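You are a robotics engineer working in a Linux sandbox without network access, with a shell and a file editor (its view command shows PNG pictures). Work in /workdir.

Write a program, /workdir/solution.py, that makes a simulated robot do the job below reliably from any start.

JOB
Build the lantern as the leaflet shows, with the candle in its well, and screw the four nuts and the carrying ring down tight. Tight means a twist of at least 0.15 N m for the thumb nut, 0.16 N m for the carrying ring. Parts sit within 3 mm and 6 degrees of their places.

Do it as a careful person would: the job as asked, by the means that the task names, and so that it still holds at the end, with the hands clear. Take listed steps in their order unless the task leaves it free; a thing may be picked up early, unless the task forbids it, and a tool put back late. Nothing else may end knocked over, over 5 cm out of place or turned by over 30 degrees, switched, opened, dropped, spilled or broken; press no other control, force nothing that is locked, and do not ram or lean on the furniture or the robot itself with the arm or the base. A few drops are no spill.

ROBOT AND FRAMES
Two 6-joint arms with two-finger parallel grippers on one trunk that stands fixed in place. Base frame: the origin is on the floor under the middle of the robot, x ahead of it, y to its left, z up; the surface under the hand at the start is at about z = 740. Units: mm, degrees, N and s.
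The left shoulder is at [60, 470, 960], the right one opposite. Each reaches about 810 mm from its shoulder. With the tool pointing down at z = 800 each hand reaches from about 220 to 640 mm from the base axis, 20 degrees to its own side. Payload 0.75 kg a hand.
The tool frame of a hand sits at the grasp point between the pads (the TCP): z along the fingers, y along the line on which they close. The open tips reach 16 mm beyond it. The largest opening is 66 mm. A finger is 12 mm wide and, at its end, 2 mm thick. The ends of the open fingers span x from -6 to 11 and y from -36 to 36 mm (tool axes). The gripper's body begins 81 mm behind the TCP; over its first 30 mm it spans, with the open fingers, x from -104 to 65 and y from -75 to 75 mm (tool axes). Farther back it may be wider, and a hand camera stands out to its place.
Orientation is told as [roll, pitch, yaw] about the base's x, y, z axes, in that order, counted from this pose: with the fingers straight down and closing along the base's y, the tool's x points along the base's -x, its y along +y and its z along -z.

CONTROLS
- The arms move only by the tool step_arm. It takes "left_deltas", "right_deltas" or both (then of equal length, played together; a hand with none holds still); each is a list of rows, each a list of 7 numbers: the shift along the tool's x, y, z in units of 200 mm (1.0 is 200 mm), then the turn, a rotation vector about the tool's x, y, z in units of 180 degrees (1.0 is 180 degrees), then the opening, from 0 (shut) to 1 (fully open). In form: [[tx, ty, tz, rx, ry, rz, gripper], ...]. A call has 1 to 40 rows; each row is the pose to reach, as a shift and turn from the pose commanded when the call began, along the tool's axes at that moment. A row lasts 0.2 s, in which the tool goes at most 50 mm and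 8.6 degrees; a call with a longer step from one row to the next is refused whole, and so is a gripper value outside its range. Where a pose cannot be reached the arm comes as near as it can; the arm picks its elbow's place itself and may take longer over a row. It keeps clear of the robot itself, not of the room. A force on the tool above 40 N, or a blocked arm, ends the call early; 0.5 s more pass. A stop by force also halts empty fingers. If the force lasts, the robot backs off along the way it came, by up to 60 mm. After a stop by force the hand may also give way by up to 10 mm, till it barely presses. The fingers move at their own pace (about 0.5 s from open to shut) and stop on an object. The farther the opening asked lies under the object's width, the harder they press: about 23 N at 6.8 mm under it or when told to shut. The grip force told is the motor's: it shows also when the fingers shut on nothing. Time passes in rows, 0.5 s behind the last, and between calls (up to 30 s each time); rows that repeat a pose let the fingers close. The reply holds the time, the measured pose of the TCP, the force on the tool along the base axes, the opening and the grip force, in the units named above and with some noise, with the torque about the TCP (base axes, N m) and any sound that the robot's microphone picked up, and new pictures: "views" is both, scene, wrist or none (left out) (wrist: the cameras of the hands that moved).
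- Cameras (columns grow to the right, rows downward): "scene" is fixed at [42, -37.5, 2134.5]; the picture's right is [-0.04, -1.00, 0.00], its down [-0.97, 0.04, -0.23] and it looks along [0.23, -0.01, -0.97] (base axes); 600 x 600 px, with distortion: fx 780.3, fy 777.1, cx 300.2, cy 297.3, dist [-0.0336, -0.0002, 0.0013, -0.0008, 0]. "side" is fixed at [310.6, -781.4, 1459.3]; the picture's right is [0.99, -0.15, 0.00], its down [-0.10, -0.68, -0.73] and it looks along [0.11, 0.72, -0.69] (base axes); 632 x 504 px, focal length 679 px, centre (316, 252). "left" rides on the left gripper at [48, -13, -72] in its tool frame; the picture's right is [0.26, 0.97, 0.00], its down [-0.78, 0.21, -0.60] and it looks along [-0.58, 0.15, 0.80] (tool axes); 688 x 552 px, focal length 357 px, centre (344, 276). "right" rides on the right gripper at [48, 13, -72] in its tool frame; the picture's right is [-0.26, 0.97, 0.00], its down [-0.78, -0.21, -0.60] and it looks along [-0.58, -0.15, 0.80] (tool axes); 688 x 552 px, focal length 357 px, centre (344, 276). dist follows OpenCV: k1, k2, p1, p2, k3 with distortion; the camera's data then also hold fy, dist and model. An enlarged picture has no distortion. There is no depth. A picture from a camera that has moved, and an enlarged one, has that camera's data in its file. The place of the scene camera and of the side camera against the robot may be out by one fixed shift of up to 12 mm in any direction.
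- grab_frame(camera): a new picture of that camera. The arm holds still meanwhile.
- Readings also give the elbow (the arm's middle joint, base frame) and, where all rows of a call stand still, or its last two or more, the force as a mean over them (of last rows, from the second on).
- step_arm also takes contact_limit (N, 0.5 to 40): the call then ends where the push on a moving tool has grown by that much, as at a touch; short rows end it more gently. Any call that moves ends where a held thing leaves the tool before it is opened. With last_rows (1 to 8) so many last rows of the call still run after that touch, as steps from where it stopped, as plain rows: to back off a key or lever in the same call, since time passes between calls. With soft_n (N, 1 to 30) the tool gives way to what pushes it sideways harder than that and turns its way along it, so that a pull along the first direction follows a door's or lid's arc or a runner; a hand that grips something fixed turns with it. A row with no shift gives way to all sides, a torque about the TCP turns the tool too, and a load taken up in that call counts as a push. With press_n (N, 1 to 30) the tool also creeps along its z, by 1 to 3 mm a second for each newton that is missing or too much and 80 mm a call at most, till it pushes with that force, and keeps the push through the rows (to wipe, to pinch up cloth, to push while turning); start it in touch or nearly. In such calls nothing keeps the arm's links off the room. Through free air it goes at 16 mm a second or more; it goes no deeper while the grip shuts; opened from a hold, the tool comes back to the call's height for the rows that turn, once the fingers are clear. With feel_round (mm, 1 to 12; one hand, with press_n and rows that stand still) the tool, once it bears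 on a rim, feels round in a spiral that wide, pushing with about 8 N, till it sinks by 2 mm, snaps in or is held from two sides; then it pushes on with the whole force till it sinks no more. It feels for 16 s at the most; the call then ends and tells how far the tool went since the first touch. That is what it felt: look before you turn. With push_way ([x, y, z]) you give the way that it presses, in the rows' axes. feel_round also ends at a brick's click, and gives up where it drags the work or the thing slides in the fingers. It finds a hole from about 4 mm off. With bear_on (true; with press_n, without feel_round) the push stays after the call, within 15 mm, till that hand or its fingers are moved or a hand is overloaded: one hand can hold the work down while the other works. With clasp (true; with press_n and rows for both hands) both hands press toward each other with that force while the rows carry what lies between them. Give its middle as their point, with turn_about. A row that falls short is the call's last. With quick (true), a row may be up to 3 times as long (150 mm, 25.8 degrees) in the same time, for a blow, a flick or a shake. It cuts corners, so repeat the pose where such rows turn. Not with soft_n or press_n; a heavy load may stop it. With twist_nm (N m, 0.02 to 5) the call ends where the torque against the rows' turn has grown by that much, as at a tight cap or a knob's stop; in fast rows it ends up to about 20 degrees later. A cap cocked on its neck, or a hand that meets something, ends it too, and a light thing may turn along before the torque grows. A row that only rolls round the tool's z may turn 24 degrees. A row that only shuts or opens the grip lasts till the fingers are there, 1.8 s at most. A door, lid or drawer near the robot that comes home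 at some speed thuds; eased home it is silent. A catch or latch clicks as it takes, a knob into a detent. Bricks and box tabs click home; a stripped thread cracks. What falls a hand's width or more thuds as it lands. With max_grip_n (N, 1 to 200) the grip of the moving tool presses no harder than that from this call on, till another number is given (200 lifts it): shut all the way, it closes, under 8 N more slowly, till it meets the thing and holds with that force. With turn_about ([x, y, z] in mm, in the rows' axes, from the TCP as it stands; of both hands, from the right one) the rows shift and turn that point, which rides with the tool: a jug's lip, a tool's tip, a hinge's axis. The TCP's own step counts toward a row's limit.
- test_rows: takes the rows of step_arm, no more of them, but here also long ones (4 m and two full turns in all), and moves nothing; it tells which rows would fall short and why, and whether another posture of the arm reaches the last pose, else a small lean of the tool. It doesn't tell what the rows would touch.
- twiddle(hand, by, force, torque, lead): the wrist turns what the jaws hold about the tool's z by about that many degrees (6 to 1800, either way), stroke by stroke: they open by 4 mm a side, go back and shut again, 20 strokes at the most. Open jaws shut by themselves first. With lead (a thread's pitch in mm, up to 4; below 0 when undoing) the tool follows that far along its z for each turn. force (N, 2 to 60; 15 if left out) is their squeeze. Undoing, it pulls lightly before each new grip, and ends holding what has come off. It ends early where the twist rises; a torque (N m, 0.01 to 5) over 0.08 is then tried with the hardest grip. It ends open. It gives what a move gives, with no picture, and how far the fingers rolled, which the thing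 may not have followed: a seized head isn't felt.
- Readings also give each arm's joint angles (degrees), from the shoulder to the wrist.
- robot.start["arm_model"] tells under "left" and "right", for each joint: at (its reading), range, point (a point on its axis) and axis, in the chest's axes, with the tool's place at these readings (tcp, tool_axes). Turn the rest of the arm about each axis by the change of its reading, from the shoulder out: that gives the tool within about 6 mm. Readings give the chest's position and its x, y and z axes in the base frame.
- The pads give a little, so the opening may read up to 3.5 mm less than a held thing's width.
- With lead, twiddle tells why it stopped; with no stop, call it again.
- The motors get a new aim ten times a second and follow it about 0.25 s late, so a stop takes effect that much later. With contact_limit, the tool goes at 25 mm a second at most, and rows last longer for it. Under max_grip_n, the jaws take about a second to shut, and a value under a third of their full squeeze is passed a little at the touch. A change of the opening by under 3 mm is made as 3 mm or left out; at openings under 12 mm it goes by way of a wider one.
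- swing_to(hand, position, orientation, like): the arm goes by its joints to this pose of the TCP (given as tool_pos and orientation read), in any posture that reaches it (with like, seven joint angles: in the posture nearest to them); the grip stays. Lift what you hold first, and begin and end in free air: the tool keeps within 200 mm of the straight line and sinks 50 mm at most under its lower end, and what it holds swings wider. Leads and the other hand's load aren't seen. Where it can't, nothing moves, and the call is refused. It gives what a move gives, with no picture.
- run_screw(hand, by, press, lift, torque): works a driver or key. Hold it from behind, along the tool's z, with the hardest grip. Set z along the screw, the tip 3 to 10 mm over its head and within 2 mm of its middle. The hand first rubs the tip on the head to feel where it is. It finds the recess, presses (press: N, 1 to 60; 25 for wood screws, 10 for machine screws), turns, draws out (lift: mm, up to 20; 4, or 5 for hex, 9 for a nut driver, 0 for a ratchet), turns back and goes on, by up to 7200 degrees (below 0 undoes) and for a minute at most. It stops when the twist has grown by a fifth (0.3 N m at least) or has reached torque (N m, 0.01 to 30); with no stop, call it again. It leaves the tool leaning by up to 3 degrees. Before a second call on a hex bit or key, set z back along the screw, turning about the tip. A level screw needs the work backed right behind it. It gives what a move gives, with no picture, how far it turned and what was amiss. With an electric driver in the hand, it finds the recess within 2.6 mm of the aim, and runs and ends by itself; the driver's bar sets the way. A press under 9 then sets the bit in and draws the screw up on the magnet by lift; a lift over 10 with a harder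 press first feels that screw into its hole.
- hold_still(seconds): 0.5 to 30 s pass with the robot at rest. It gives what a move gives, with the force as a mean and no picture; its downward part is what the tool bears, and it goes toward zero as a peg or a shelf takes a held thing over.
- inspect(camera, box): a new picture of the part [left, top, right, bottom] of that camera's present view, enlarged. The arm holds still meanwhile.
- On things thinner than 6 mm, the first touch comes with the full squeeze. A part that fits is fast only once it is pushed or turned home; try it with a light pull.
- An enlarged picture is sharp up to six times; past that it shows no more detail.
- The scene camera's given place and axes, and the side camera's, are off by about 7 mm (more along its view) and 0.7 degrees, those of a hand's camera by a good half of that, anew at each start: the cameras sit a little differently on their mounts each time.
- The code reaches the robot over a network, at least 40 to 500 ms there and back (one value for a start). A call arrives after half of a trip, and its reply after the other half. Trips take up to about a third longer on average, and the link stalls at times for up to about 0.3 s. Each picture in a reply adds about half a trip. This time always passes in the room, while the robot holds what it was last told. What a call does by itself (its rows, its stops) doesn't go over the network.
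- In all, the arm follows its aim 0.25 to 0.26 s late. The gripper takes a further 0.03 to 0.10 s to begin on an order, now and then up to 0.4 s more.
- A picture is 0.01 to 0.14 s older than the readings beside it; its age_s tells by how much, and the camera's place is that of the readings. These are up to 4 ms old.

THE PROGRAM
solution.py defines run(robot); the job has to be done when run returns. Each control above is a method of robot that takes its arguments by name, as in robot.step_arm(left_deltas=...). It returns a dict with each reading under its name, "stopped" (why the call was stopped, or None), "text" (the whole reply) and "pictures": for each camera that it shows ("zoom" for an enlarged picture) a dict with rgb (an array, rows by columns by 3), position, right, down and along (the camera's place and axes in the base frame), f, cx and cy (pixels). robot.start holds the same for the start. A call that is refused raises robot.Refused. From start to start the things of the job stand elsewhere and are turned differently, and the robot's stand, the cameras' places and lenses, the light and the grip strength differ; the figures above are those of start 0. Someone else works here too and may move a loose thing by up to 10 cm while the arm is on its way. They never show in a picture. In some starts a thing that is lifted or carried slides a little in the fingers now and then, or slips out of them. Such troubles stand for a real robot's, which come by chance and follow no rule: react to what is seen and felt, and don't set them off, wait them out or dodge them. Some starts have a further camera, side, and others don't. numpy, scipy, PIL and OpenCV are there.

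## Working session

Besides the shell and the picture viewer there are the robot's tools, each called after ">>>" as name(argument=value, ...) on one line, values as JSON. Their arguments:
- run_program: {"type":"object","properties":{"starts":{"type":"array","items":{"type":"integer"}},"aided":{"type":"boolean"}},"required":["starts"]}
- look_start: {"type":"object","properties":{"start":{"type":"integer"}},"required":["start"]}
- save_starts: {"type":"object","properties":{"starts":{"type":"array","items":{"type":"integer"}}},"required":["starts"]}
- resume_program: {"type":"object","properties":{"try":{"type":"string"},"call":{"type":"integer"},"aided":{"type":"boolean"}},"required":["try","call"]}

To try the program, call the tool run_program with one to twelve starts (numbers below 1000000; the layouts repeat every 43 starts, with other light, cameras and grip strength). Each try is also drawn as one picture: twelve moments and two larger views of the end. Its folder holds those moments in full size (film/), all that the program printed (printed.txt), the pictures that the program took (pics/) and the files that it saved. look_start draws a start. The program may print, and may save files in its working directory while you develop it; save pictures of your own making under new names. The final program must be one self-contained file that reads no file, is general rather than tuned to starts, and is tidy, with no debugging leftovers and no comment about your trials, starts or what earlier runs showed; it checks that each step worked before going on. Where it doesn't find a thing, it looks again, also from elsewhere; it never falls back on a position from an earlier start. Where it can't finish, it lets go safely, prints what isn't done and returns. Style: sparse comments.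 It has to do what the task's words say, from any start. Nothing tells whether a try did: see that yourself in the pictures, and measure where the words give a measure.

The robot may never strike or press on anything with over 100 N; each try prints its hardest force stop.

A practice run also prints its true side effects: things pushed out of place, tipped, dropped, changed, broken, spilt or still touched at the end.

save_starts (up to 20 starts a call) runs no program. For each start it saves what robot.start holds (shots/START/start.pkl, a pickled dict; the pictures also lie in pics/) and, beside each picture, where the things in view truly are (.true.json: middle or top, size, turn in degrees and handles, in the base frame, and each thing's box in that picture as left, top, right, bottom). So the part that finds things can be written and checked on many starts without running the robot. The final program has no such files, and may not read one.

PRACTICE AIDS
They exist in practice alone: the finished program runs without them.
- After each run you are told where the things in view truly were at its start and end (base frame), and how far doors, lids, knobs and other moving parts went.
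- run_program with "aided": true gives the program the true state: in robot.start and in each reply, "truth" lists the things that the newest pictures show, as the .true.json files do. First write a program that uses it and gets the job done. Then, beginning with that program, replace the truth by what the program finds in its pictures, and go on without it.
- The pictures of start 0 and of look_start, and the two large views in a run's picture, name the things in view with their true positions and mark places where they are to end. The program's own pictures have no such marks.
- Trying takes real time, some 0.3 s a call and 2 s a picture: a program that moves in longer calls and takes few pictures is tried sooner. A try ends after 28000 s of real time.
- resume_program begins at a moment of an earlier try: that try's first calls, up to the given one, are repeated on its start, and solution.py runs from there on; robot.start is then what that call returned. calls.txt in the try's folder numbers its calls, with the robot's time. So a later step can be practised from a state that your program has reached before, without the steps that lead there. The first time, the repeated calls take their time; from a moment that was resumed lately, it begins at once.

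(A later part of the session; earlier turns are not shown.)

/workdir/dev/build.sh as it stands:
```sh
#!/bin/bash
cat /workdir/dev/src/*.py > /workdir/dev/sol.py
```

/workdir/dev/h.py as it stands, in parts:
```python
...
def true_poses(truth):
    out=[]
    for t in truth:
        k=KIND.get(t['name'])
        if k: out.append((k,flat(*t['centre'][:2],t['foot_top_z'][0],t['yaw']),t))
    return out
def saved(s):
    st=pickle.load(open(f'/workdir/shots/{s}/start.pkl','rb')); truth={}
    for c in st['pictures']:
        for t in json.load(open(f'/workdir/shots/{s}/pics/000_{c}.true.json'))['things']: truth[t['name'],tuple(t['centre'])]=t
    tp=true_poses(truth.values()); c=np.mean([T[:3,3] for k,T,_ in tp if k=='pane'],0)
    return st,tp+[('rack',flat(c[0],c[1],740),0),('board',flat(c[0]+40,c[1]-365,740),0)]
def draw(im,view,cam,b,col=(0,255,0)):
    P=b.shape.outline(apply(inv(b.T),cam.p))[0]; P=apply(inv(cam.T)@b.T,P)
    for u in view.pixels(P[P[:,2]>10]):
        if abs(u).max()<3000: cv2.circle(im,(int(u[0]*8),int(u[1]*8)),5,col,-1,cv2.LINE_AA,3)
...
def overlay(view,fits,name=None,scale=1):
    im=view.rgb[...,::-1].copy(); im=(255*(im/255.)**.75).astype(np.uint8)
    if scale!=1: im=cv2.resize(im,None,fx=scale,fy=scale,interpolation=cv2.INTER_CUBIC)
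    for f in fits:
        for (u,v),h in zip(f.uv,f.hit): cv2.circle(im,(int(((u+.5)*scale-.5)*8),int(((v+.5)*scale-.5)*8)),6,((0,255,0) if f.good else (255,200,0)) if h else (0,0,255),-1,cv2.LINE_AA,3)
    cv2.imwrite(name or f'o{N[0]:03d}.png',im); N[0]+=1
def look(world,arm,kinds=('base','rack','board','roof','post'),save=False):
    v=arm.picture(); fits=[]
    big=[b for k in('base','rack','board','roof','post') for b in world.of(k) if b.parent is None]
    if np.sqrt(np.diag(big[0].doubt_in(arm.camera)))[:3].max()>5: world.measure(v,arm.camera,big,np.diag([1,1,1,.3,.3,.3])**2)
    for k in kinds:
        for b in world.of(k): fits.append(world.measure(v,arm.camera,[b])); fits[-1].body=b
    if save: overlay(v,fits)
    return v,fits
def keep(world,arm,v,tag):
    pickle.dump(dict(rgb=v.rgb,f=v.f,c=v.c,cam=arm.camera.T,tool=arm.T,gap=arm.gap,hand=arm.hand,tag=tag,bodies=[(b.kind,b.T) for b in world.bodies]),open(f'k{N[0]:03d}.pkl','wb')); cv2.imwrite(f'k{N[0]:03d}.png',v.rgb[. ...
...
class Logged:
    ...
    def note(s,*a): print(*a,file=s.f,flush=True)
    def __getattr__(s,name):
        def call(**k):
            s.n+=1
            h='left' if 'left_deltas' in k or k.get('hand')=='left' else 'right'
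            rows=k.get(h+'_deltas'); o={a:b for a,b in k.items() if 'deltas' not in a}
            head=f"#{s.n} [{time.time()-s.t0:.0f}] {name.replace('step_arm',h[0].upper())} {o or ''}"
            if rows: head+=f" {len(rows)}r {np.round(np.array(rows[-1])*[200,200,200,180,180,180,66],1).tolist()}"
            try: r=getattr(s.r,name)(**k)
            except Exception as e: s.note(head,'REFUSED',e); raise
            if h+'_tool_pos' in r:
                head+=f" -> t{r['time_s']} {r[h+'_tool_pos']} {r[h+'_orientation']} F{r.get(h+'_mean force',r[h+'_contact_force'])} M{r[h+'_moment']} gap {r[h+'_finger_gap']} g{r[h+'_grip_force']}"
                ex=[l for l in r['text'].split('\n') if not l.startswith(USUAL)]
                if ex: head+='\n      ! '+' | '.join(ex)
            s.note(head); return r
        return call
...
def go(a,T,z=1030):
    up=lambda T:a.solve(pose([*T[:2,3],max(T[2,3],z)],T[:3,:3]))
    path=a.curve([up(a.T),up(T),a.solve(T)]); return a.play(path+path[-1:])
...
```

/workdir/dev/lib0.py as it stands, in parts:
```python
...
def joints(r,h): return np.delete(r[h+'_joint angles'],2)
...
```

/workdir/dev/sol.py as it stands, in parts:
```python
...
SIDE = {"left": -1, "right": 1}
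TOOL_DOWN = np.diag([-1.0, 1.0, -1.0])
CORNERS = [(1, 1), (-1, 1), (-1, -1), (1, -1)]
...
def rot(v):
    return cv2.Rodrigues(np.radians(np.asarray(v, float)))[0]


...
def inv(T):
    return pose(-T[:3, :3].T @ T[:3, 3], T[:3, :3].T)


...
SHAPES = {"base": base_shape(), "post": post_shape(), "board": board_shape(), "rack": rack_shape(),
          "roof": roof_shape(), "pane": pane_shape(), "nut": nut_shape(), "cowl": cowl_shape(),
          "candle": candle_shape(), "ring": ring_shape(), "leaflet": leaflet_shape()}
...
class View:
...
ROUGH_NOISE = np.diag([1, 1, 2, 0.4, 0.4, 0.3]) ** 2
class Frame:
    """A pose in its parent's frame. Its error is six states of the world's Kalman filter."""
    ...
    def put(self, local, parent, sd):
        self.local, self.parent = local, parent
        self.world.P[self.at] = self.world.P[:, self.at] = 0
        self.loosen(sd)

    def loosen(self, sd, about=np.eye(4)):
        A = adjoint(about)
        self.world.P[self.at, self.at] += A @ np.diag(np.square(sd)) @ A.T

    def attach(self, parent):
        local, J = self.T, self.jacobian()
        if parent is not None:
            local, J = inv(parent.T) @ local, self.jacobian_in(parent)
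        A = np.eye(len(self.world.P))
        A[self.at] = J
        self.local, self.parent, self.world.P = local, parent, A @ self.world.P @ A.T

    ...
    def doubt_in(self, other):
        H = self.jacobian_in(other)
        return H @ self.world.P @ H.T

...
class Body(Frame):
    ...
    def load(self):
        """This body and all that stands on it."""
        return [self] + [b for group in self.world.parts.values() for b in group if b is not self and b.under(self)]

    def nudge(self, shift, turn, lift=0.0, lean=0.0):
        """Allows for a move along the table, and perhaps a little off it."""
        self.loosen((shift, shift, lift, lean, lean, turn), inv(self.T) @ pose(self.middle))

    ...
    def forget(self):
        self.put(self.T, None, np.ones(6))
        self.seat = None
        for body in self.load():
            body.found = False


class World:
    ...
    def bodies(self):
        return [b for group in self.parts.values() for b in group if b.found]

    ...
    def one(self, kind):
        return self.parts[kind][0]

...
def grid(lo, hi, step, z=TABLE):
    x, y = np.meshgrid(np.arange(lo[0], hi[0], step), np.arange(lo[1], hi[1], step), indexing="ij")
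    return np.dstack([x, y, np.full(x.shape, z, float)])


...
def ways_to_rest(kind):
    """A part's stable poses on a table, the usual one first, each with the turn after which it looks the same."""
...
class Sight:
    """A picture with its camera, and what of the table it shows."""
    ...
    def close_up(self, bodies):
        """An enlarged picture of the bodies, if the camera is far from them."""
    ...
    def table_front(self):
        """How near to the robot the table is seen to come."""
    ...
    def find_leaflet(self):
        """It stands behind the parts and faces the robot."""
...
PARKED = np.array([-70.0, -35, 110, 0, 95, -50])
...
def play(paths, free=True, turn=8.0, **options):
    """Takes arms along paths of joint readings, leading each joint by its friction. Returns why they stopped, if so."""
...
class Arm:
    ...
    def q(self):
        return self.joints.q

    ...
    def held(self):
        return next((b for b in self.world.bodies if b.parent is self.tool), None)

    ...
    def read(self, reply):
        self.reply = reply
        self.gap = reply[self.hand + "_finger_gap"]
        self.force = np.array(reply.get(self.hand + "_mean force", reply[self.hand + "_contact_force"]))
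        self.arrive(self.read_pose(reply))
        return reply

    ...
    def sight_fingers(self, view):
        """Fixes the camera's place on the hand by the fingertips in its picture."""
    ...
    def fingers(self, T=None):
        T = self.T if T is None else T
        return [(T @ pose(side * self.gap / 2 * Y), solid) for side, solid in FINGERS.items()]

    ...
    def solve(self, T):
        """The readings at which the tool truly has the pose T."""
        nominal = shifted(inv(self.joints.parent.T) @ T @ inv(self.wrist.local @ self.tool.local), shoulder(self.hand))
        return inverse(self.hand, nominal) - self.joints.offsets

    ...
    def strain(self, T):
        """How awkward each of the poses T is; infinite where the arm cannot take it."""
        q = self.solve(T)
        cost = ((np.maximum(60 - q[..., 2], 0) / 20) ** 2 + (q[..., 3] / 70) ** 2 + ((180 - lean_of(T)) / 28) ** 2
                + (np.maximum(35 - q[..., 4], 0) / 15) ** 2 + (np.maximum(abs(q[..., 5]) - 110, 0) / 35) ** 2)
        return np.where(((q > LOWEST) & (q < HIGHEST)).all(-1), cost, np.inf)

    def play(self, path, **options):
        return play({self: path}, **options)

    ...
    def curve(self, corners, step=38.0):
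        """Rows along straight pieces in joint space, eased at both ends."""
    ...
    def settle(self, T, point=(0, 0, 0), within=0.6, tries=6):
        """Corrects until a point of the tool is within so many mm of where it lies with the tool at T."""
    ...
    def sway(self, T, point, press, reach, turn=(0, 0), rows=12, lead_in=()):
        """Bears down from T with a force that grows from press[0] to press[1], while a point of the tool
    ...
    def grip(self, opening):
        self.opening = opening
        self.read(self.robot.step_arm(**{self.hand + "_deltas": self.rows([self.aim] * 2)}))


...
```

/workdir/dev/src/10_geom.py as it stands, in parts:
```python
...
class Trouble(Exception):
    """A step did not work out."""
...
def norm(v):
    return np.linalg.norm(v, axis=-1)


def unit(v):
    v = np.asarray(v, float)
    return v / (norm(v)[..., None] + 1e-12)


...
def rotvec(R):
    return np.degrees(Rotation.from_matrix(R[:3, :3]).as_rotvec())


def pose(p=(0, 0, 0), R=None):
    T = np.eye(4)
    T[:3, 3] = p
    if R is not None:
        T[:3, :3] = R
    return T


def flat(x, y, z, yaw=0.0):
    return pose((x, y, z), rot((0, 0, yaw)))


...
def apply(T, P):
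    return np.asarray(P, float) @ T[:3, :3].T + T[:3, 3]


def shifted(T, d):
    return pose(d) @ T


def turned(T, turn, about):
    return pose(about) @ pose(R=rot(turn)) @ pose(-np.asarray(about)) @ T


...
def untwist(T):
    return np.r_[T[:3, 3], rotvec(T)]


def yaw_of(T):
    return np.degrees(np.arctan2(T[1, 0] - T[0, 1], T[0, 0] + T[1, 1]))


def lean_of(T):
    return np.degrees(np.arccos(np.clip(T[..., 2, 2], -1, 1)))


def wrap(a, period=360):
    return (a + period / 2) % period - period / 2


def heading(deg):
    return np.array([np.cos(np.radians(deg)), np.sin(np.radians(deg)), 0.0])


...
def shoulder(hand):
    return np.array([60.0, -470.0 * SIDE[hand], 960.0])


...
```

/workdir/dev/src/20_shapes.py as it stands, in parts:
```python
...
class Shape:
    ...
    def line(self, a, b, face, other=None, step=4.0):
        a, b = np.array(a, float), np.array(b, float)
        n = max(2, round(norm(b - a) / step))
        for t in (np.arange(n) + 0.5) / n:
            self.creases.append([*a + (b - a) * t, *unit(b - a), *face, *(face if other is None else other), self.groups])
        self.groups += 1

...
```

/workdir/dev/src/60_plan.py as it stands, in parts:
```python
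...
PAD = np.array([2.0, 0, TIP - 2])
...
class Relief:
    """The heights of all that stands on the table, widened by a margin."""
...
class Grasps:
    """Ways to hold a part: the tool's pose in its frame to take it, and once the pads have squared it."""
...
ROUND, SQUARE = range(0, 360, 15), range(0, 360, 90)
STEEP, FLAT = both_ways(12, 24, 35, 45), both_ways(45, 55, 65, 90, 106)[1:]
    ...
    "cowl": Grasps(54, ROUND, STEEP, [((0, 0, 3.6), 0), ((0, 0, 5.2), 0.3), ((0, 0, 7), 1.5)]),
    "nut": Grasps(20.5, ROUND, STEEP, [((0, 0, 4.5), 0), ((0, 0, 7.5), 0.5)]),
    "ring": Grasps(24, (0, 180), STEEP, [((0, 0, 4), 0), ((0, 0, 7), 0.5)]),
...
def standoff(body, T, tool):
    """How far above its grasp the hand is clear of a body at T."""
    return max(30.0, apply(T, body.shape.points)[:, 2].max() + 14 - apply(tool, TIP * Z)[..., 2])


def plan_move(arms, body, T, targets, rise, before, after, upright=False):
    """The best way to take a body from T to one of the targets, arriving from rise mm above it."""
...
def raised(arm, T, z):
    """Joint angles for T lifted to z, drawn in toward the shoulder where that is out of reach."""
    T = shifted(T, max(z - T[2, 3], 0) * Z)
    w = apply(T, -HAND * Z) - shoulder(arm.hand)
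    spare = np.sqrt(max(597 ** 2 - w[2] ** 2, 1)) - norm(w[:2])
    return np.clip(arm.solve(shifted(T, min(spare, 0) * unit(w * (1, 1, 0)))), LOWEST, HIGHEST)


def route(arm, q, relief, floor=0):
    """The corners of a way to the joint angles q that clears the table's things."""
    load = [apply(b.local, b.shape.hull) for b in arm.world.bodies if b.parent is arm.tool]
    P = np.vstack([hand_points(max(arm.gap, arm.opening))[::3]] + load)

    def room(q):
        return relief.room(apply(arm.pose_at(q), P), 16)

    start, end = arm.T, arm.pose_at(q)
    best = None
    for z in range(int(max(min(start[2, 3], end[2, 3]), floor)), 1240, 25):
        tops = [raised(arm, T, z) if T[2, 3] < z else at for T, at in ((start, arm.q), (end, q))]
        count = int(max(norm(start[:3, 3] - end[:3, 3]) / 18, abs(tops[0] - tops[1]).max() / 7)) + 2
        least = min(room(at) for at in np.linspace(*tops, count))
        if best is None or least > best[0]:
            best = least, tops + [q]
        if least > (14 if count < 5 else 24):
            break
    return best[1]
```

```bash
cd /workdir; python3 - <<'E'
p='dev/src/60_plan.py'; s=open(p).read()
s=s.replace('"nut": Grasps(20.5, ROUND, STEEP, [((0, 0, 4.5), 0), ((0, 0, 7.5), 0.5)])','"nut": Grasps(20.5, ROUND, STEEP, [((0, 0, 7), 0), ((0, 0, 9), 1)])')
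s=s.replace('''        if best is None or least > best[0]:
            best = least, tops + [q]
        if least > (14 if count < 5 else 24):
            break
    return best[1]
''','''        if best is None or least > best[0]:
            best = least, z
        if least > (12 if count < 5 else 24):
            break
    up, down = ([raised(arm, T, z) for z in np.arange(best[1], T[2, 3] + 5, -45)] for T in (start, end))
    return up[::-1] + down + [q]
''')
open(p,'w').write(s)
E
cat > dev/src/70_job.py <<'E'


# ---------------------------------------------------------------- seeing and handling

BIG = ("base", "rack", "board", "roof")
SMALL = ("candle", "cowl", "nut", "ring")


class Moved(Trouble):
    """A part is not where it was planned to be taken."""


class Hands:
    """Looking, travelling, taking and letting go."""

    def __init__(self, robot):
        self.robot, self.world = robot, World()
        self.arms = [Arm(robot, self.world, hand) for hand in SIDE]
        self.base = self.world.one("base")
        self.cameras = {name: Frame(self.world, View(picture).told, None, (7, 7, 12, 0.7, 0.7, 0.7))
                        for name, picture in robot.start["pictures"].items() if name not in SIDE}
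        self.front, self.site, self.calibrated = 170.0, None, set()

    def sight(self, name):
        def enlarge(box):
            return View(self.robot.inspect(camera=name, box=box)["pictures"]["zoom"])
        return Sight(self.world, View(self.robot.grab_frame(camera=name)["pictures"][name]), self.cameras[name], enlarge)

    def look(self, arm, *wanted):
        """Corrects the estimate by a picture of the hand's camera. Tells whether all the wanted bodies were seen."""
        world, view = self.world, arm.picture()
        self.view = view
        marks = [b for b in world.bodies if b.kind in BIG and b.parent is None]
        if max(np.sqrt(np.diag(b.doubt_in(arm.camera))[:3]).max() for b in marks[:2]) > 6:
            world.measure(view, arm.camera, [b for mark in marks for b in mark.load()], noise=ROUGH_NOISE, least=0.45)
        seen = []
        for body in marks:
            group = [b for b in body.load() if b.kind != "pane" and (b not in wanted or b is body)]
            if world.measure(view, arm.camera, group if body is self.base else [body]).good:
                seen.append(body)
        for body in wanted:
            if body not in marks and world.measure(view, arm.camera, [body], least=0.45).good:
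                seen.append(body)
        return all(body in seen for body in wanted)

    def park(self, *arms):
        arms = [arm for arm in arms if abs(arm.q - PARKED).max() > 8]
        if arms:
            relief = Relief(self.world) if self.world.bodies else None
            play({arm: arm.curve(route(arm, PARKED, relief, 1000) if relief else [raised(arm, arm.T, 1060), PARKED])
                  for arm in arms})

    def travel(self, arm, T, alone=True):
        if alone:
            self.park(*(other for other in self.arms if other is not arm))
        floor = 1000 if arm.q[0] < -30 else 0
        path = arm.curve(route(arm, arm.solve(T), Relief(self.world), floor))
        if arm.play(path + path[-1:]):
            raise Trouble("the arm was stopped on its way")

    def vantage(self, arm, point, distance=290, roll=0, lowest=1000):
        """A pose from which the hand's camera shows a point above the fingers."""
        toward = np.degrees(np.arctan2(*(point - shoulder(arm.hand))[1::-1]))
        ray = arm.camera.local[:3, :3] @ unit((0, -0.3, 1))
        poses = []
        for yaw in range(-150, 151, 30):
            for tilt in range(-15, 50, 15):
                R = rot(tilt * np.cross(-Z, heading(toward))) @ rot((0, 0, toward + yaw)) @ TOOL_DOWN
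                poses += [(abs(yaw - roll) / 25 + abs(far - distance) / 40,
                           pose(point - R @ (arm.camera.local[:3, 3] + far * ray), R))
                          for far in range(distance - 40, distance + 200, 40)]
        costs, poses = map(np.array, zip(*poses))
        costs = costs + arm.strain(poses) + np.where(poses[:, 2, 3] < lowest, np.inf, 0)
        return poses[costs.argmin()] if np.isfinite(costs.min()) else None

    def nearest_arm(self, point):
        return min(self.arms, key=lambda arm: norm(point - shoulder(arm.hand)))

    def calibrate(self, arm):
        """Learns how the arm's readings are out, from views of the parts with the wrist in several postures."""
        marks = [b for b in self.world.bodies if b.kind in BIG]
        point = (self.base.p + min(marks, key=lambda b: norm(b.p - shoulder(arm.hand))).p) / 2
        for roll in (-90, 0, 90):
            self.travel(arm, self.vantage(arm, point, 330, roll))
            arm.sight_fingers(arm.picture())
            self.look(arm)
        self.calibrated.add(arm.hand)

    def discover(self, sight, bodies, any_way=False):
        given_up = set()
        for body in bodies:
            ways = ways_to_rest(body.kind)
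            if not body.found and body.kind not in given_up:
                if not sight.discover(body, ways if any_way else ways[:1]):
                    given_up.add(body.kind)
        return all(body.found for body in bodies)

    def search(self, bodies, any_way=True):
        """Looks for lost things with the fixed cameras, and then with the hands from many places."""
        self.park(*self.arms)
        if any(self.discover(self.sight(name), bodies, any_way) for name in self.cameras):
            return
        points = grid((240, -520), (660, 460), 190).reshape(-1, 3)
        lost = next(body for body in bodies if not body.found)
        points = sorted(points, key=lambda point: norm(point - lost.p))
        for roll in (0, 120):
            for point in sorted(points[:6], key=lambda p: p[1]) + sorted(points[6:], key=lambda p: p[1]):
                arm = self.nearest_arm(point)
                T = self.vantage(arm, point, roll=roll)
                if T is not None:
                    self.travel(arm, T)
                    if self.base.found:
                        self.look(arm)
                    if self.discover(Sight(self.world, arm.picture(), arm.camera), bodies, any_way):
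                        return
        raise Trouble(f"the {next(body.kind for body in bodies if not body.found)} was not found")

    def fetch(self, move, body):
        """Takes a body and lifts it a little."""
        arm = move.arm
        arm.opening = move.opening
        before, goal = body.T, body.T @ move.taken
        self.travel(arm, shifted(goal, standoff(body, body.T, goal) * Z))
        body.nudge(1.5, 1.5)
        if not self.look(arm, body):
            self.refind(arm, body)
        if norm(body.p - before[:3, 3]) > 12 or norm(rotvec(inv(before) @ body.T)) > 15:
            raise Moved(f"the {body.kind} has moved")
        self.close_on(arm, body, move)
        arm.move(shifted(arm.T, (30 if body.kind == "pane" else 22) * Z), step=15)
        self.check_hold(arm, body, move.width)

    def refind(self, arm, body):
        """Looks round the place where a body should have been."""
        body.nudge(10, 8)
        if not self.look(arm, body):
            body.forget()
            self.discover(Sight(self.world, self.view, arm.camera), [body])
            raise Moved(f"the {body.kind} is not where it was")

    def close_on(self, arm, body, move):
        goal = body.T @ move.taken
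        spot = apply(move.held, PAD)
        arm.move(shifted(goal, 4 * Z), step=18)
        arm.move(goal, step=3)
        arm.settle(goal, PAD, 1.5, 2)
        arm.grip(0)
        local = inv(arm.T) @ body.T
        at, squeezed = apply(local, spot), local[:3, :3] @ move.held[:3, 1]
        local = shifted(turned(local, np.degrees(np.cross(squeezed, Y)), at), -at[1] * Y)
        body.put(local, arm.tool, np.zeros(6))
        body.seat = None
        self.slacken(body, 1.5)
        self.check_hold(arm, body, move.width)

    @staticmethod
    def slacken(body, by):
        """Allows for a held body's shifting and turning between the pads."""
        turn = 0.4 if body.kind in ("nut", "ring", "cowl") else 1.0
        body.loosen(by * np.array([0.8, 0.25, 0.6, turn, turn, 0.5 * turn]), inv(body.local) @ pose(PAD))

    @staticmethod
    def check_hold(arm, body, width):
        if not max(width - 4.5, 0.6) < arm.gap < width + 2.5:
            raise Trouble(f"the {body.kind} is not in the fingers")

    def let_go(self, arm, body, opening):
        """Eases off, opens and draws the hand up."""
        arm.play([arm.q], free=False)
        body.attach(None)
        arm.grip(opening)
        arm.move(shifted(arm.T, standoff(body, body.T, arm.T) * Z), step=15)


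# ---------------------------------------------------------------- the lantern

class Seat:
    """Where a part belongs, and how far above that it first meets what guides it."""

    def __init__(self, kind, parent, local, period, entry):
        self.kind, self.parent, self.local, self.period, self.entry = kind, parent, local, period, entry
        self.body, self.done = None, False
        self.thread = kind in ("nut", "ring")

    @property
    def T(self):
        return self.parent.T @ self.local

    def targets(self, T=None):
        T = self.T if T is None else T
        return [T @ flat(0, 0, 0, yaw) for yaw in range(0, 360, self.period or 15)]

    def nearest(self, body):
        yaw = yaw_of(inv(self.T) @ body.T)
        return self.T @ flat(0, 0, 0, yaw - wrap(yaw, self.period) if self.period else yaw)

    def miss(self, body):
        return untwist(inv(self.nearest(body)) @ body.T)

    def guides(self, body):
        x = self.miss(body)
        return norm(x[:2]) < 3.5 and -4 < x[2] < self.entry - 2 and norm(x[3:5]) < 12

    def holds(self, body):
        x = self.miss(body)
        return norm(x[:2]) < 2.7 and abs(x[2]) < 2.3 and norm(x[3:]) < 5.5


class Job(Hands):
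    def __init__(self, robot):
        super().__init__(robot)
        base, roof = self.base, self.world.one("roof")
        self.seats = ([Seat("post", base, flat(50 * a, 50 * b, 19, 180 + 90 * k), 360, 138) for k, (a, b) in enumerate(CORNERS)]
                      + [Seat("candle", base, flat(0, 0, 19), 0, 5)]
                      + [Seat("pane", base, flat(0, 0, 24, 90 * k) @ flat(0, 50, 0), 180, 115) for k in range(4)]
                      + [Seat("roof", base, flat(0, 0, 139), 90, 18), Seat("cowl", roof, flat(0, 0, 44), 0, 24)]
                      + [Seat("nut", base, flat(50 * a, 50 * b, 147), 0, 10) for a, b in CORNERS]
                      + [Seat("ring", roof, flat(0, 0, 60), 0, 8)])

    def survey(self):
        parts = [body for kind in BIG + SMALL for body in self.world.parts[kind]]
        self.park(*self.arms)
        sights = [self.sight(name) for name in self.cameras]
        for sight in sights:
            self.discover(sight, parts[:4])
        if not all(body.found for body in parts[:4]):
            self.search(parts[:4], any_way=False)
        any(sight.find_leaflet() for sight in sights)
        for sight in sights:
            self.discover(sight, parts)
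        self.front = max(sight.table_front() for sight in sights[:1])
        for post in self.world.parts["post"]:
            self.read_grooves(post, sights[0].close_up([post]), sights[0].camera)
        for arm in self.arms:
            self.calibrate(arm)
        if not all(body.found for body in parts):
            self.search(parts, any_way=False)

    def read_grooves(self, post, view, camera):
        """Turns a post's estimate to where its grooves fit best. Tells whether that changed it."""
        local, scores = post.local, []
        for k in range(4):
            post.local = local @ flat(0, 0, 0, 90 * k)
            fit = self.world.fit(view, camera, [post], ROUGH_NOISE)
            scores.append(fit.hits - 0.7 * fit.count + 1.5 * (k == 0))
        best = int(np.argmax(scores))
        post.local = local
        if best:
            post.put(local @ flat(0, 0, 0, 90 * best), post.parent, (1, 1, 0.3, 0.2, 0.2, 1.5))
        return best != 0

    def install(self, seat):
        body, move = self.choose(seat)
        arm = move.arm
        self.fetch(move, body)
        target = move.target
        if seat.thread:
            target = turned(target, (SIDE[arm.hand] * arm.solve(target @ move.held)[5] + 125) * Z, target[:3, 3])
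        self.travel(arm, shifted(target, (seat.entry + 12) * Z) @ inv(body.local))
        self.check_hold(arm, body, move.width)
        self.watch(arm, body)
        self.enter(arm, body, seat)
        if seat.thread:
            self.screw(arm, body, seat, move)
        else:
            self.lower(arm, body, seat, move)
        self.let_go(arm, body, move.width + 10)
        body.attach(seat.parent)
        body.loosen((0.7, 0.7, 2.5, 0.7, 0.7, 1))
        self.base.nudge(1, 0.7)
        if not self.look(arm, body, self.base) or not seat.holds(body):
            raise Trouble(f"the {body.kind} does not sit in its place")
        body.seat, seat.done = seat, True

    def choose(self, seat):
        loose = [b for b in self.world.parts[seat.kind] if b.seat is None]
        loose.sort(key=lambda b: norm(b.p - shoulder(self.nearest_arm(b.p).hand)))
        for body in loose:
            relief = Relief(self.world, [body])
            move = plan_move(self.arms, body, body.T, seat.targets(), seat.entry + 12, relief, relief, seat.thread)
            if move:
                return body, move
        raise Trouble(f"no {seat.kind} can be brought to its place")

    def watch(self, arm, body):
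        """Measures a held body against the lantern."""
        for by in (1, 4):
            self.slacken(body, by)
            self.base.nudge(1.5 * by, by)
            if self.look(arm, body, self.base):
                return
        raise Trouble(f"the {body.kind} or the base was not seen")

    @staticmethod
    def over(body, seat, height):
        """The tool's pose with the held body so high above its seat."""
        return shifted(seat.nearest(body), height * Z) @ inv(body.local)

    def enter(self, arm, body, seat):
        """Sways a held body on the rod, grooves or well until it sinks in."""
        twist_by = {"pane": 2.0, "roof": 2.0}.get(body.kind, 0)
        for attempt in range(6):
            foot = body.local[:3, 3]
            arm.settle(self.over(body, seat, seat.entry + 3), foot, 1.3, 3)
            T = self.over(body, seat, seat.entry)
            arm.sway(T, foot, (1, 4), (2, 5 + attempt), (0, twist_by), lead_in=arm.line(T, 1.5))
            if seat.entry > 12:
                arm.move(self.over(body, seat, seat.entry - 11), step=4, free=False, contact_limit=6)
            self.watch(arm, body)
            if seat.guides(body) and seat.miss(body)[2] < seat.entry - (6 if seat.entry > 12 else 2.5):
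                return
            arm.move(shifted(arm.T, (seat.entry + 7 - seat.miss(body)[2]) * Z), step=6)
            self.watch(arm, body)
        raise Trouble(f"the {body.kind} did not go in")

    def lower(self, arm, body, seat, move):
        """Slides a held body down its guide and works it home."""
        if seat.miss(body)[2] > 14:
            arm.move(self.over(body, seat, 8), step=12, free=False)
            self.watch(arm, body)
        for attempt in range(10):
            middle = apply(body.local, body.shape.middle)
            T = self.over(body, seat, max(seat.miss(body)[2] - 3, 0) if body.kind == "post" else 0)
            if body.kind != "post" or seat.miss(body)[2] < 3.3:
                arm.sway(self.over(body, seat, 0), middle, (1, 3), (0, 1.5), rows=4, lead_in=arm.line(T, 3))
            elif attempt % 2:
                arm.grip(move.width + 4)
                arm.sway(arm.T, middle, (0, 0), (5, 5))
                arm.move(T)
                arm.grip(0)
                body.loosen((0.5, 0.5, 3, 1, 1, 1))
            else:
                arm.sway(self.over(body, seat, 5), middle, (0, 2.5), (1, 3), (2.5, 1), 18, arm.line(T, 3))
            self.watch(arm, body)
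            if seat.miss(body)[2] < 1.5:
                return
        raise Trouble(f"the {body.kind} did not go home")

    def screw(self, arm, body, seat, move):
        raise Trouble("not yet")

    def build(self):
        self.survey()
        for seat in self.seats:
            self.install(seat)


def run(robot):
    Job(robot).build()
E
bash dev/build.sh
cat > dev/hj.py <<'E'
# dev harness for the Job: logging, overlays, checkpoints
from h import *
import functools,os,traceback,glob
class D: robot=None; job=None; fits=[]; truth=None; n0=0; save=True; depth=0
def L(*a): D.robot.note('  '*D.depth+' '.join(str(x) for x in a))
_m=World.measure
def measure(s,view,camera,bodies,*a,**k):
    f=_m(s,view,camera,bodies,*a,**k); f.body=bodies[0]; f.n=len(bodies); D.fits.append(f); return f
World.measure=measure
def fs(f): return f"{f.body.kind}{'+' if f.n>1 else ''}:{f.share:.2f}/{f.count}{'' if f.good else '!'}{f'(s{f.surprise:.0f})' if f.surprise>14 else ''}"
def jpg(view,fits,name):
    overlay(view,fits,name+'.jpg')
def true_of(b):
    c=[t for k,T,t in true_poses(D.robot.truth or []) if k==b.kind]
    if not c: return ''
    t=min(c,key=lambda t:norm(np.array(t['centre'])-b.middle)); return f"true {t['centre']} z{t['foot_top_z'][0]} y{t['yaw']:.0f} t{t['tilt']}"
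_look=Hands.look
def look_(s,arm,*w):
    D.fits=[]; r=_look(s,arm,*w); jpg(s.view,D.fits,f'v{D.robot.n:04d}')
    o=f"LOOK {' '.join(fs(f) for f in D.fits if f.count>12 or f.body in w)}"
    for b in w[:1]:
        seats=[x for x in getattr(s,'seats',[]) if x.kind==b.kind and x.parent.found]
        x=min(seats,key=lambda x:norm(x.T[:2,3]-b.p[:2])) if seats else None
        o+=f" | miss {np.round(x.miss(b),1).tolist()}" if x and norm(x.T[:2,3]-b.p[:2])<25 else f" | at {np.round(b.middle,1).tolist()} y{yaw_of(b.T):.0f}"
        o+=' '+true_of(b)
    L(o); return r
Hands.look=look_
_disc=Sight.discover
def disc(s,body,*a,**k):
    D.fits=[]; r=_disc(s,body,*a,**k); L('DISCOVER',body.kind,r,np.round(body.middle).tolist(),*map(fs,D.fits)); return r
Sight.discover=disc
def traced(cls,name):
    f=getattr(cls,name)
    @functools.wraps(f)
    def g(s,*a,**k):
        L('>',name,*[getattr(x,'kind',None) or getattr(x,'hand',None) or '' for x in a]); D.depth+=1
        try: return f(s,*a,**k)
        except Trouble as e:
            if not getattr(e,'told',0): e.told=1; L('TROUBLE',e); print(f'#{D.robot.n} t{D.robot.t:.0f} trouble in {name}: {e}')
            raise
        finally: D.depth-=1
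    setattr(cls,name,g)
for n in 'survey calibrate search fetch refind let_go install enter lower screw ferry move_base recover set_down'.split():
    for c in(Hands,Job):
        if n in c.__dict__: traced(c,n)
_pm=sol.plan_move
def pm(arms,body,T,*a,**k):
    t=time.time(); m=_pm(arms,body,T,*a,**k)
    if D.robot and m: L(f'PLAN {body.kind} {m.arm.hand} cost {m.cost:.1f} tilt {180-lean_of(T@m.taken):.0f}/{180-lean_of(m.target@m.held):.0f} spot {np.round(apply(m.held,PAD)).tolist()} to {np.round(m.target[:3,3]).tolist()} {time.time()-t:.1f}s')
    return m
sol.plan_move=pm
class Rec(Logged):
    truth=None; t=0
    def __getattr__(s,name):
        f=Logged.__getattr__(s,name)
        def call(**k):
            r=f(**k); s.truth=r.get('truth',s.truth); s.t=r.get('time_s',s.t); return r
        return call
def bind(job,robot):
    job.robot=robot
    for a in job.arms: a.robot=robot
def checkpoint(job,tag):
    r=job.robot; bind(job,None); v=job.__dict__.pop('view',None); rep=[a.reply for a in job.arms]
    for a in job.arms: a.reply=None
    pickle.dump(job,open(f'ck{r.n}.pkl','wb')); bind(job,r); job.view=v
    for a,x in zip(job.arms,rep): a.reply=x
    L(f'CHECKPOINT {r.n} t{r.t} {tag}')
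def begin(robot,ck=None):
    D.robot=robot=Rec(robot)
    if ck:
        job=pickle.load(open(f'/workdir/runs/{ck[0]}/ck{ck[1]}.pkl','rb')); bind(job,robot); robot.n=ck[1]
        for k,g in job.world.parts.items():
            for b in g: b.shape=SHAPES[k]
    else: job=Job(robot)
    D.job=job; return job
def cal(job):
    for a in job.arms: L('CAL',a.hand,a.joints.offsets,'wrist',untwist(a.wrist.local),'cam',untwist(inv(a.mount)@a.camera.local))
def scene_overlay(job,name='scene.jpg',cam='scene'):
    s=job.sight(cam); im=s.view.rgb[...,::-1].copy()
    for b in job.world.bodies: draw(im,s.view,s.camera,b)
    cv2.imwrite(name,im)
E
python3 - <<'E'
p='/workdir/dev/h.py'; s=open(p).read()
a=s.index("def look(world"); b=s.index("def keep(")
s=s[:a]+s[b:]
a=s.index("PARK=np"); b=s.index("USUAL=")
s=s[:a]+s[b:]
s=s.replace("            s.note(head); return r","            if name not in('grab_frame','inspect'): s.note(head)\n            return r")
open(p,'w').write(s)
E
cat > solution.py <<'E'
import sys; sys.path.insert(0,'/workdir/dev')
from hj import *
def run(robot):
    job=begin(robot)
    job.survey(); cal(job); checkpoint(job,'survey'); scene_overlay(job)
    print(job.front,[(round(yaw_of(p.T)),p.p.round()) for p in job.world.parts['post']])
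    for seat in job.seats[:9]:
        job.install(seat); checkpoint(job,seat.kind)
    cal(job)
E
```

```text
(no output)
```

>>> run_program(starts=[0], aided=true)

```text
start 0: the program crashed; ended at 75 s after 47 calls; force stops 0; side effects: ln post3 is still touched; picture: runs/021_start0/film.png
truly, at the start (base frame, mm): lantern base middle [433.0, -37.0, 819.0], turned 172.0 degrees; grooved corner post middle [460.0, -180.0, 810.0], turned -90.0 degrees; lantern pane middle [380.0, 150.0, 803.0], turned -90.0 degrees; grooved corner post middle [530.0, -180.0, 810.0], turned 0.0 degrees; lantern pane middle [430.0, 150.0, 803.0], turned -90.0 degrees; grooved corner post middle [460.0, -250.0, 810.0], turned 0.0 degrees; lantern pane middle [480.0, 150.0, 803.0], turned -90.0 degrees; grooved corner post middle [530.0, -250.0, 810.0], turned 90.0 degrees; lantern pane middle [530.0, 150.0, 803.0], turned -90.0 degrees; flameless pillar candle middle [271.0, 254.0, 778.0], turned -132.0 degrees; lantern roof middle [497.0, -363.0, 774.0], turned 167.0 degrees; copper cowl middle [418.0, 289.0, 748.0], turned 6.0 degrees; thumb nut middle [316.0, -59.0, 746.0], turned 127.0 degrees; thumb nut middle [268.0, -346.0, 746.0], turned -88.0 degrees; thumb nut middle [237.0, 107.0, 746.0], turned 133.0 degrees; thumb nut middle [270.0, -98.0, 746.0], turned 33.0 degrees
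truly, at the end (base frame, mm): lantern base middle [433.0, -37.0, 819.0], turned 172.0 degrees; grooved corner post middle [460.0, -180.0, 810.0], turned -90.0 degrees; lantern pane middle [380.0, 150.0, 803.0], turned -90.0 degrees; grooved corner post middle [530.0, -180.0, 810.0], turned 0.0 degrees; lantern pane middle [430.0, 150.0, 803.0], turned -90.0 degrees; grooved corner post middle [489.0, 5.0, 963.0], turned 172.0 degrees; lantern pane middle [480.0, 150.0, 803.0], turned -90.0 degrees; grooved corner post middle [530.0, -250.0, 810.0], turned 90.0 degrees; lantern pane middle [530.0, 150.0, 803.0], turned -90.0 degrees; flameless pillar candle middle [271.0, 254.0, 778.0], turned -132.0 degrees; lantern roof middle [497.0, -363.0, 774.0], turned 167.0 degrees; copper cowl middle [418.0, 289.0, 748.0], turned 6.0 degrees; thumb nut middle [316.0, -59.0, 746.0], turned 127.0 degrees; thumb nut middle [268.0, -346.0, 746.0], turned -88.0 degrees; thumb nut middle [237.0, 107.0, 746.0], turned 133.0 degrees; thumb nut middle [270.0, -98.0, 746.0], turned 33.0 degrees
192.0 [(1, array([ 526., -175.,  750.])), (-89, array([ 456., -176.,  750.])), (1, array([ 457., -246.,  750.])), (91, array([ 527., -245.,  750.]))]
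#47 t74 trouble in install: the post or the base was not seen
Traceback (most recent call last):
  File "solution.py", line 8, in run
    job.install(seat); checkpoint(job,seat.kind)
    ~~~~~~~~~~~^^^^^^
  File "/workdir/dev/hj.py", line 37, in g
    try: return f(s,*a,**k)
                ~^^^^^^^^^^
  File "/workdir/dev/sol.py", line 1572, in install
    self.watch(arm, body)
    ~~~~~~~~~~^^^^^^^^^^^
  File "/workdir/dev/sol.py", line 1603, in watch
    raise Trouble(f"the {body.kind} or the base was not seen")
sol.Trouble: the post or the base was not seen
```

```bash
cd /workdir; ls runs/021_start0 | head -50; cat runs/021_start0/log.txt | cut -c1-260 | tail -90
```

```text
calls.txt
ck37.pkl
film
film.png
log.txt
pics
printed.txt
scene.jpg
solution.py
v0021.jpg
v0024.jpg
v0027.jpg
v0031.jpg
v0034.jpg
v0037.jpg
v0040.jpg
v0046.jpg
v0047.jpg
> survey
#1 [0] L  22r [241.3, 456.5, -111.2, -8.1, -5.7, -20.1, 66.0] -> t5.1 [128.2, 658.2, 1116.6] [6.4, -6.9, 19.6] F[1.1, 0.7, 0.9] M[0.11, -0.03, 0.02] gap 66.0 g0.1
  DISCOVER base True [426.0, -37.0, 819.0] base:0.91/412
  DISCOVER rack True [446.0, 151.0, 750.0] rack+:0.96/737
  DISCOVER board True [489.0, -213.0, 745.0] board+:0.90/745
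  DISCOVER roof True [493.0, -362.0, 774.0] roof:0.98/274
  DISCOVER candle True [259.0, 255.0, 778.0] candle:0.99/88
  DISCOVER cowl True [405.0, 291.0, 748.0] cowl:0.98/63
  DISCOVER nut True [262.0, -346.0, 747.0] nut:0.91/56
  DISCOVER nut True [307.0, -58.0, 746.0] nut:0.67/54
  DISCOVER nut True [226.0, 107.0, 746.0] nut:0.74/54
  DISCOVER nut True [261.0, -98.0, 746.0] nut:0.77/53
  DISCOVER ring True [263.0, 4.0, 748.0] ring:0.90/100
  > calibrate left
#19 [25] L  25r [-105.8, -567.8, 67.7, 7.5, -27.8, 154.6, 66.0] -> t23.7 [425.1, 176.1, 991.4] [13.6, -0.1, -137.7] F[-2.2, 1.8, 0.3] M[0.01, 0.07, 0.01] gap 66.0 g0.1
    LOOK base+:0.90/783 base:0.96/289 rack:0.90/122
#22 [29] L  15r [-95.2, 31.8, -15.4, 10.4, 9.2, -89.3, 66.0] -> t28.4 [373.9, 92.5, 1014.7] [-0.7, -1.5, -48.5] F[-2.3, 3.2, -0.5] M[-0.07, -0.02, 0.03] gap 66.0 g0.1
    LOOK base:0.92/329 board:0.94/50 rack:0.90/141 roof:0.88/16
#25 [33] L  15r [-19.5, -49.3, -7.0, 13.0, -12.4, -89.3, 66.0] -> t32.7 [352.3, 44.2, 1012.6] [-16.4, 0.9, 41.6] F[2.9, -3.7, 0.8] M[0.03, 0.04, -0.02] gap 66.0 g0.0
    LOOK base:0.93/286 board:1.00/16 rack:0.87/171
  > calibrate right
#28 [35] L  24r [-237.8, 547.7, -280.6, -23.3, -5.6, 22.8, 66.0] -> t38.8 [129.2, 660.1, 1116.1] [5.9, -6.8, 19.9] F[0.4, 1.5, 0.4] M[0.1, 0.02, 0.01] gap 66.0 g0.1
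#29 [38] R  23r [-96.2, 612.5, 42.8, -4.0, 9.0, 35.7, 66.0] -> t44.1 [430.6, -129.7, 1007.6] [-1.4, -0.6, -55.7] F[-3.4, -3.2, -1.4] M[0.02, 0.03, 0.01] gap 66.0 g0.0
    LOOK base+:0.88/1020 base:0.87/113 board:0.87/89 roof:0.80/216
#32 [42] R  15r [-64.0, -92.7, -2.4, -0.9, -2.8, -88.3, 66.0] -> t48.7 [392.1, -231.2, 1006.1] [-1.5, -0.4, 32.6] F[2.1, 2.1, 0.4] M[-0.04, 0.05, -0.01] gap 66.0 g0.1
    LOOK base:0.94/162 board:0.97/100 roof:0.95/230
#35 [45] R  15r [-61.8, -91.6, 9.4, -1.1, 1.6, -89.7, 66.0] -> t53.0 [492.1, -277.6, 1006.3] [0.5, 1.7, 122.2] F[-3.2, -1.6, -0.7] M[0.02, -0.06, 0.0] gap 66.0 g0.1
    LOOK base:0.88/410 board:0.88/92 rack:0.85/130 roof:0.88/59
CAL left [ 0.22 -0.42  0.5  -1.07  1.79  1.15] wrist [ 0.43 -0.52  0.03 -0.01  0.05 -0.02] cam [ 2.6  -1.65  1.67  0.43  0.05 -0.24]
CAL right [-0.07 -0.12 -0.39  1.71  0.53 -2.15] wrist [ 1.82  0.61  0.02  0.05 -0.03 -0.04] cam [ 1.87  5.59 -2.3  -0.21 -0.11  0.05]
CHECKPOINT 37 t53.0 survey
> install post
  PLAN post right cost 10.4 tilt 35/35 spot [0.0, 0.0, 106.0] to [483.0, 10.0, 759.0] 0.0s
  > fetch  post
#39 [49] R  33r [-52.6, 8.5, 107.2, -44.6, -10.8, -141.1, 40.0] -> t61.3 [460.5, -240.3, 901.5] [3.1, -36.1, -92.3] F[-1.1, 0.0, 1.4] M[-0.06, 0.04, -0.02] gap 40.0 g0.0
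    LOOK roof:0.96/97 post:0.96/89 | at [456.6, -246.6, 809.9] y0 true [460.0, -250.0, 810.0] z750.0 y0 t0
#41 [52] R  3r [11.9, 0.8, 24.0, 0.0, -0.4, 0.3, 40.0] -> t62.9 [461.9, -242.8, 875.5] [2.9, -36.3, -92.4] F[0.6, 0.5, 0.0] M[-0.07, 0.03, -0.04] gap 40.0 g0.0
#42 [53] R  3r [4.3, -2.4, 2.5, -0.3, 0.0, -0.3, 40.0] -> t64.1 [459.6, -242.3, 870.4] [3.4, -36.4, -92.4] F[0.1, 0.4, 1.2] M[-0.1, 0.05, -0.06] gap 40.0 g0.1
#43 [54] R  2r [0.0, 0.0, 0.0, 0.0, 0.0, 0.0, 0.0] -> t65.3 [459.6, -242.4, 870.1] [3.3, -36.5, -92.4] F[0.69, 1.02, 3.98] M[0.03, 0.07, -0.03] gap 21.5 g23.3
#44 [54] R  3r [-19.5, 3.6, -29.8, -0.9, 0.9, 0.7, 0.0] -> t66.8 [459.2, -243.2, 890.2] [3.0, -36.6, -91.9] F[0.3, -1.1, -1.6] M[0.06, -0.05, 0.03] gap 21.5 g23.3
#45 [56] R  33r [119.5, 33.5, -249.3, -98.4, 4.1, -139.3, 0.0] -> t74.1 [489.4, 1.7, 1017.2] [0.0, -33.1, 80.3] F[5.4, 5.8, 0.8] M[-0.1, 0.02, 0.04] gap 21.5 g23.3
  LOOK base:0.00/0! rack:0.82/50 post:0.91/96 | miss [1.2, 1.8, 144.4, 1.6, -1.1, 0.1] true [489.0, 5.0, 963.0] z902.0 y172 t2
  LOOK base+:0.75/272 base:0.00/0! rack:0.80/51 post:0.90/98 | miss [1.4, 2.0, 144.4, 1.6, -1.2, 0.2] true [489.0, 5.0, 963.0] z902.0 y172 t2
  TROUBLE the post or the base was not seen
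```

```bash
cd /workdir; wc -l dev/src/*
```

```text
  143 dev/src/10_geom.py
  274 dev/src/20_shapes.py
  157 dev/src/30_view.py
  210 dev/src/40_world.py
  164 dev/src/45_find.py
  203 dev/src/50_arm.py
  160 dev/src/60_plan.py
  349 dev/src/70_job.py
 1660 total
```

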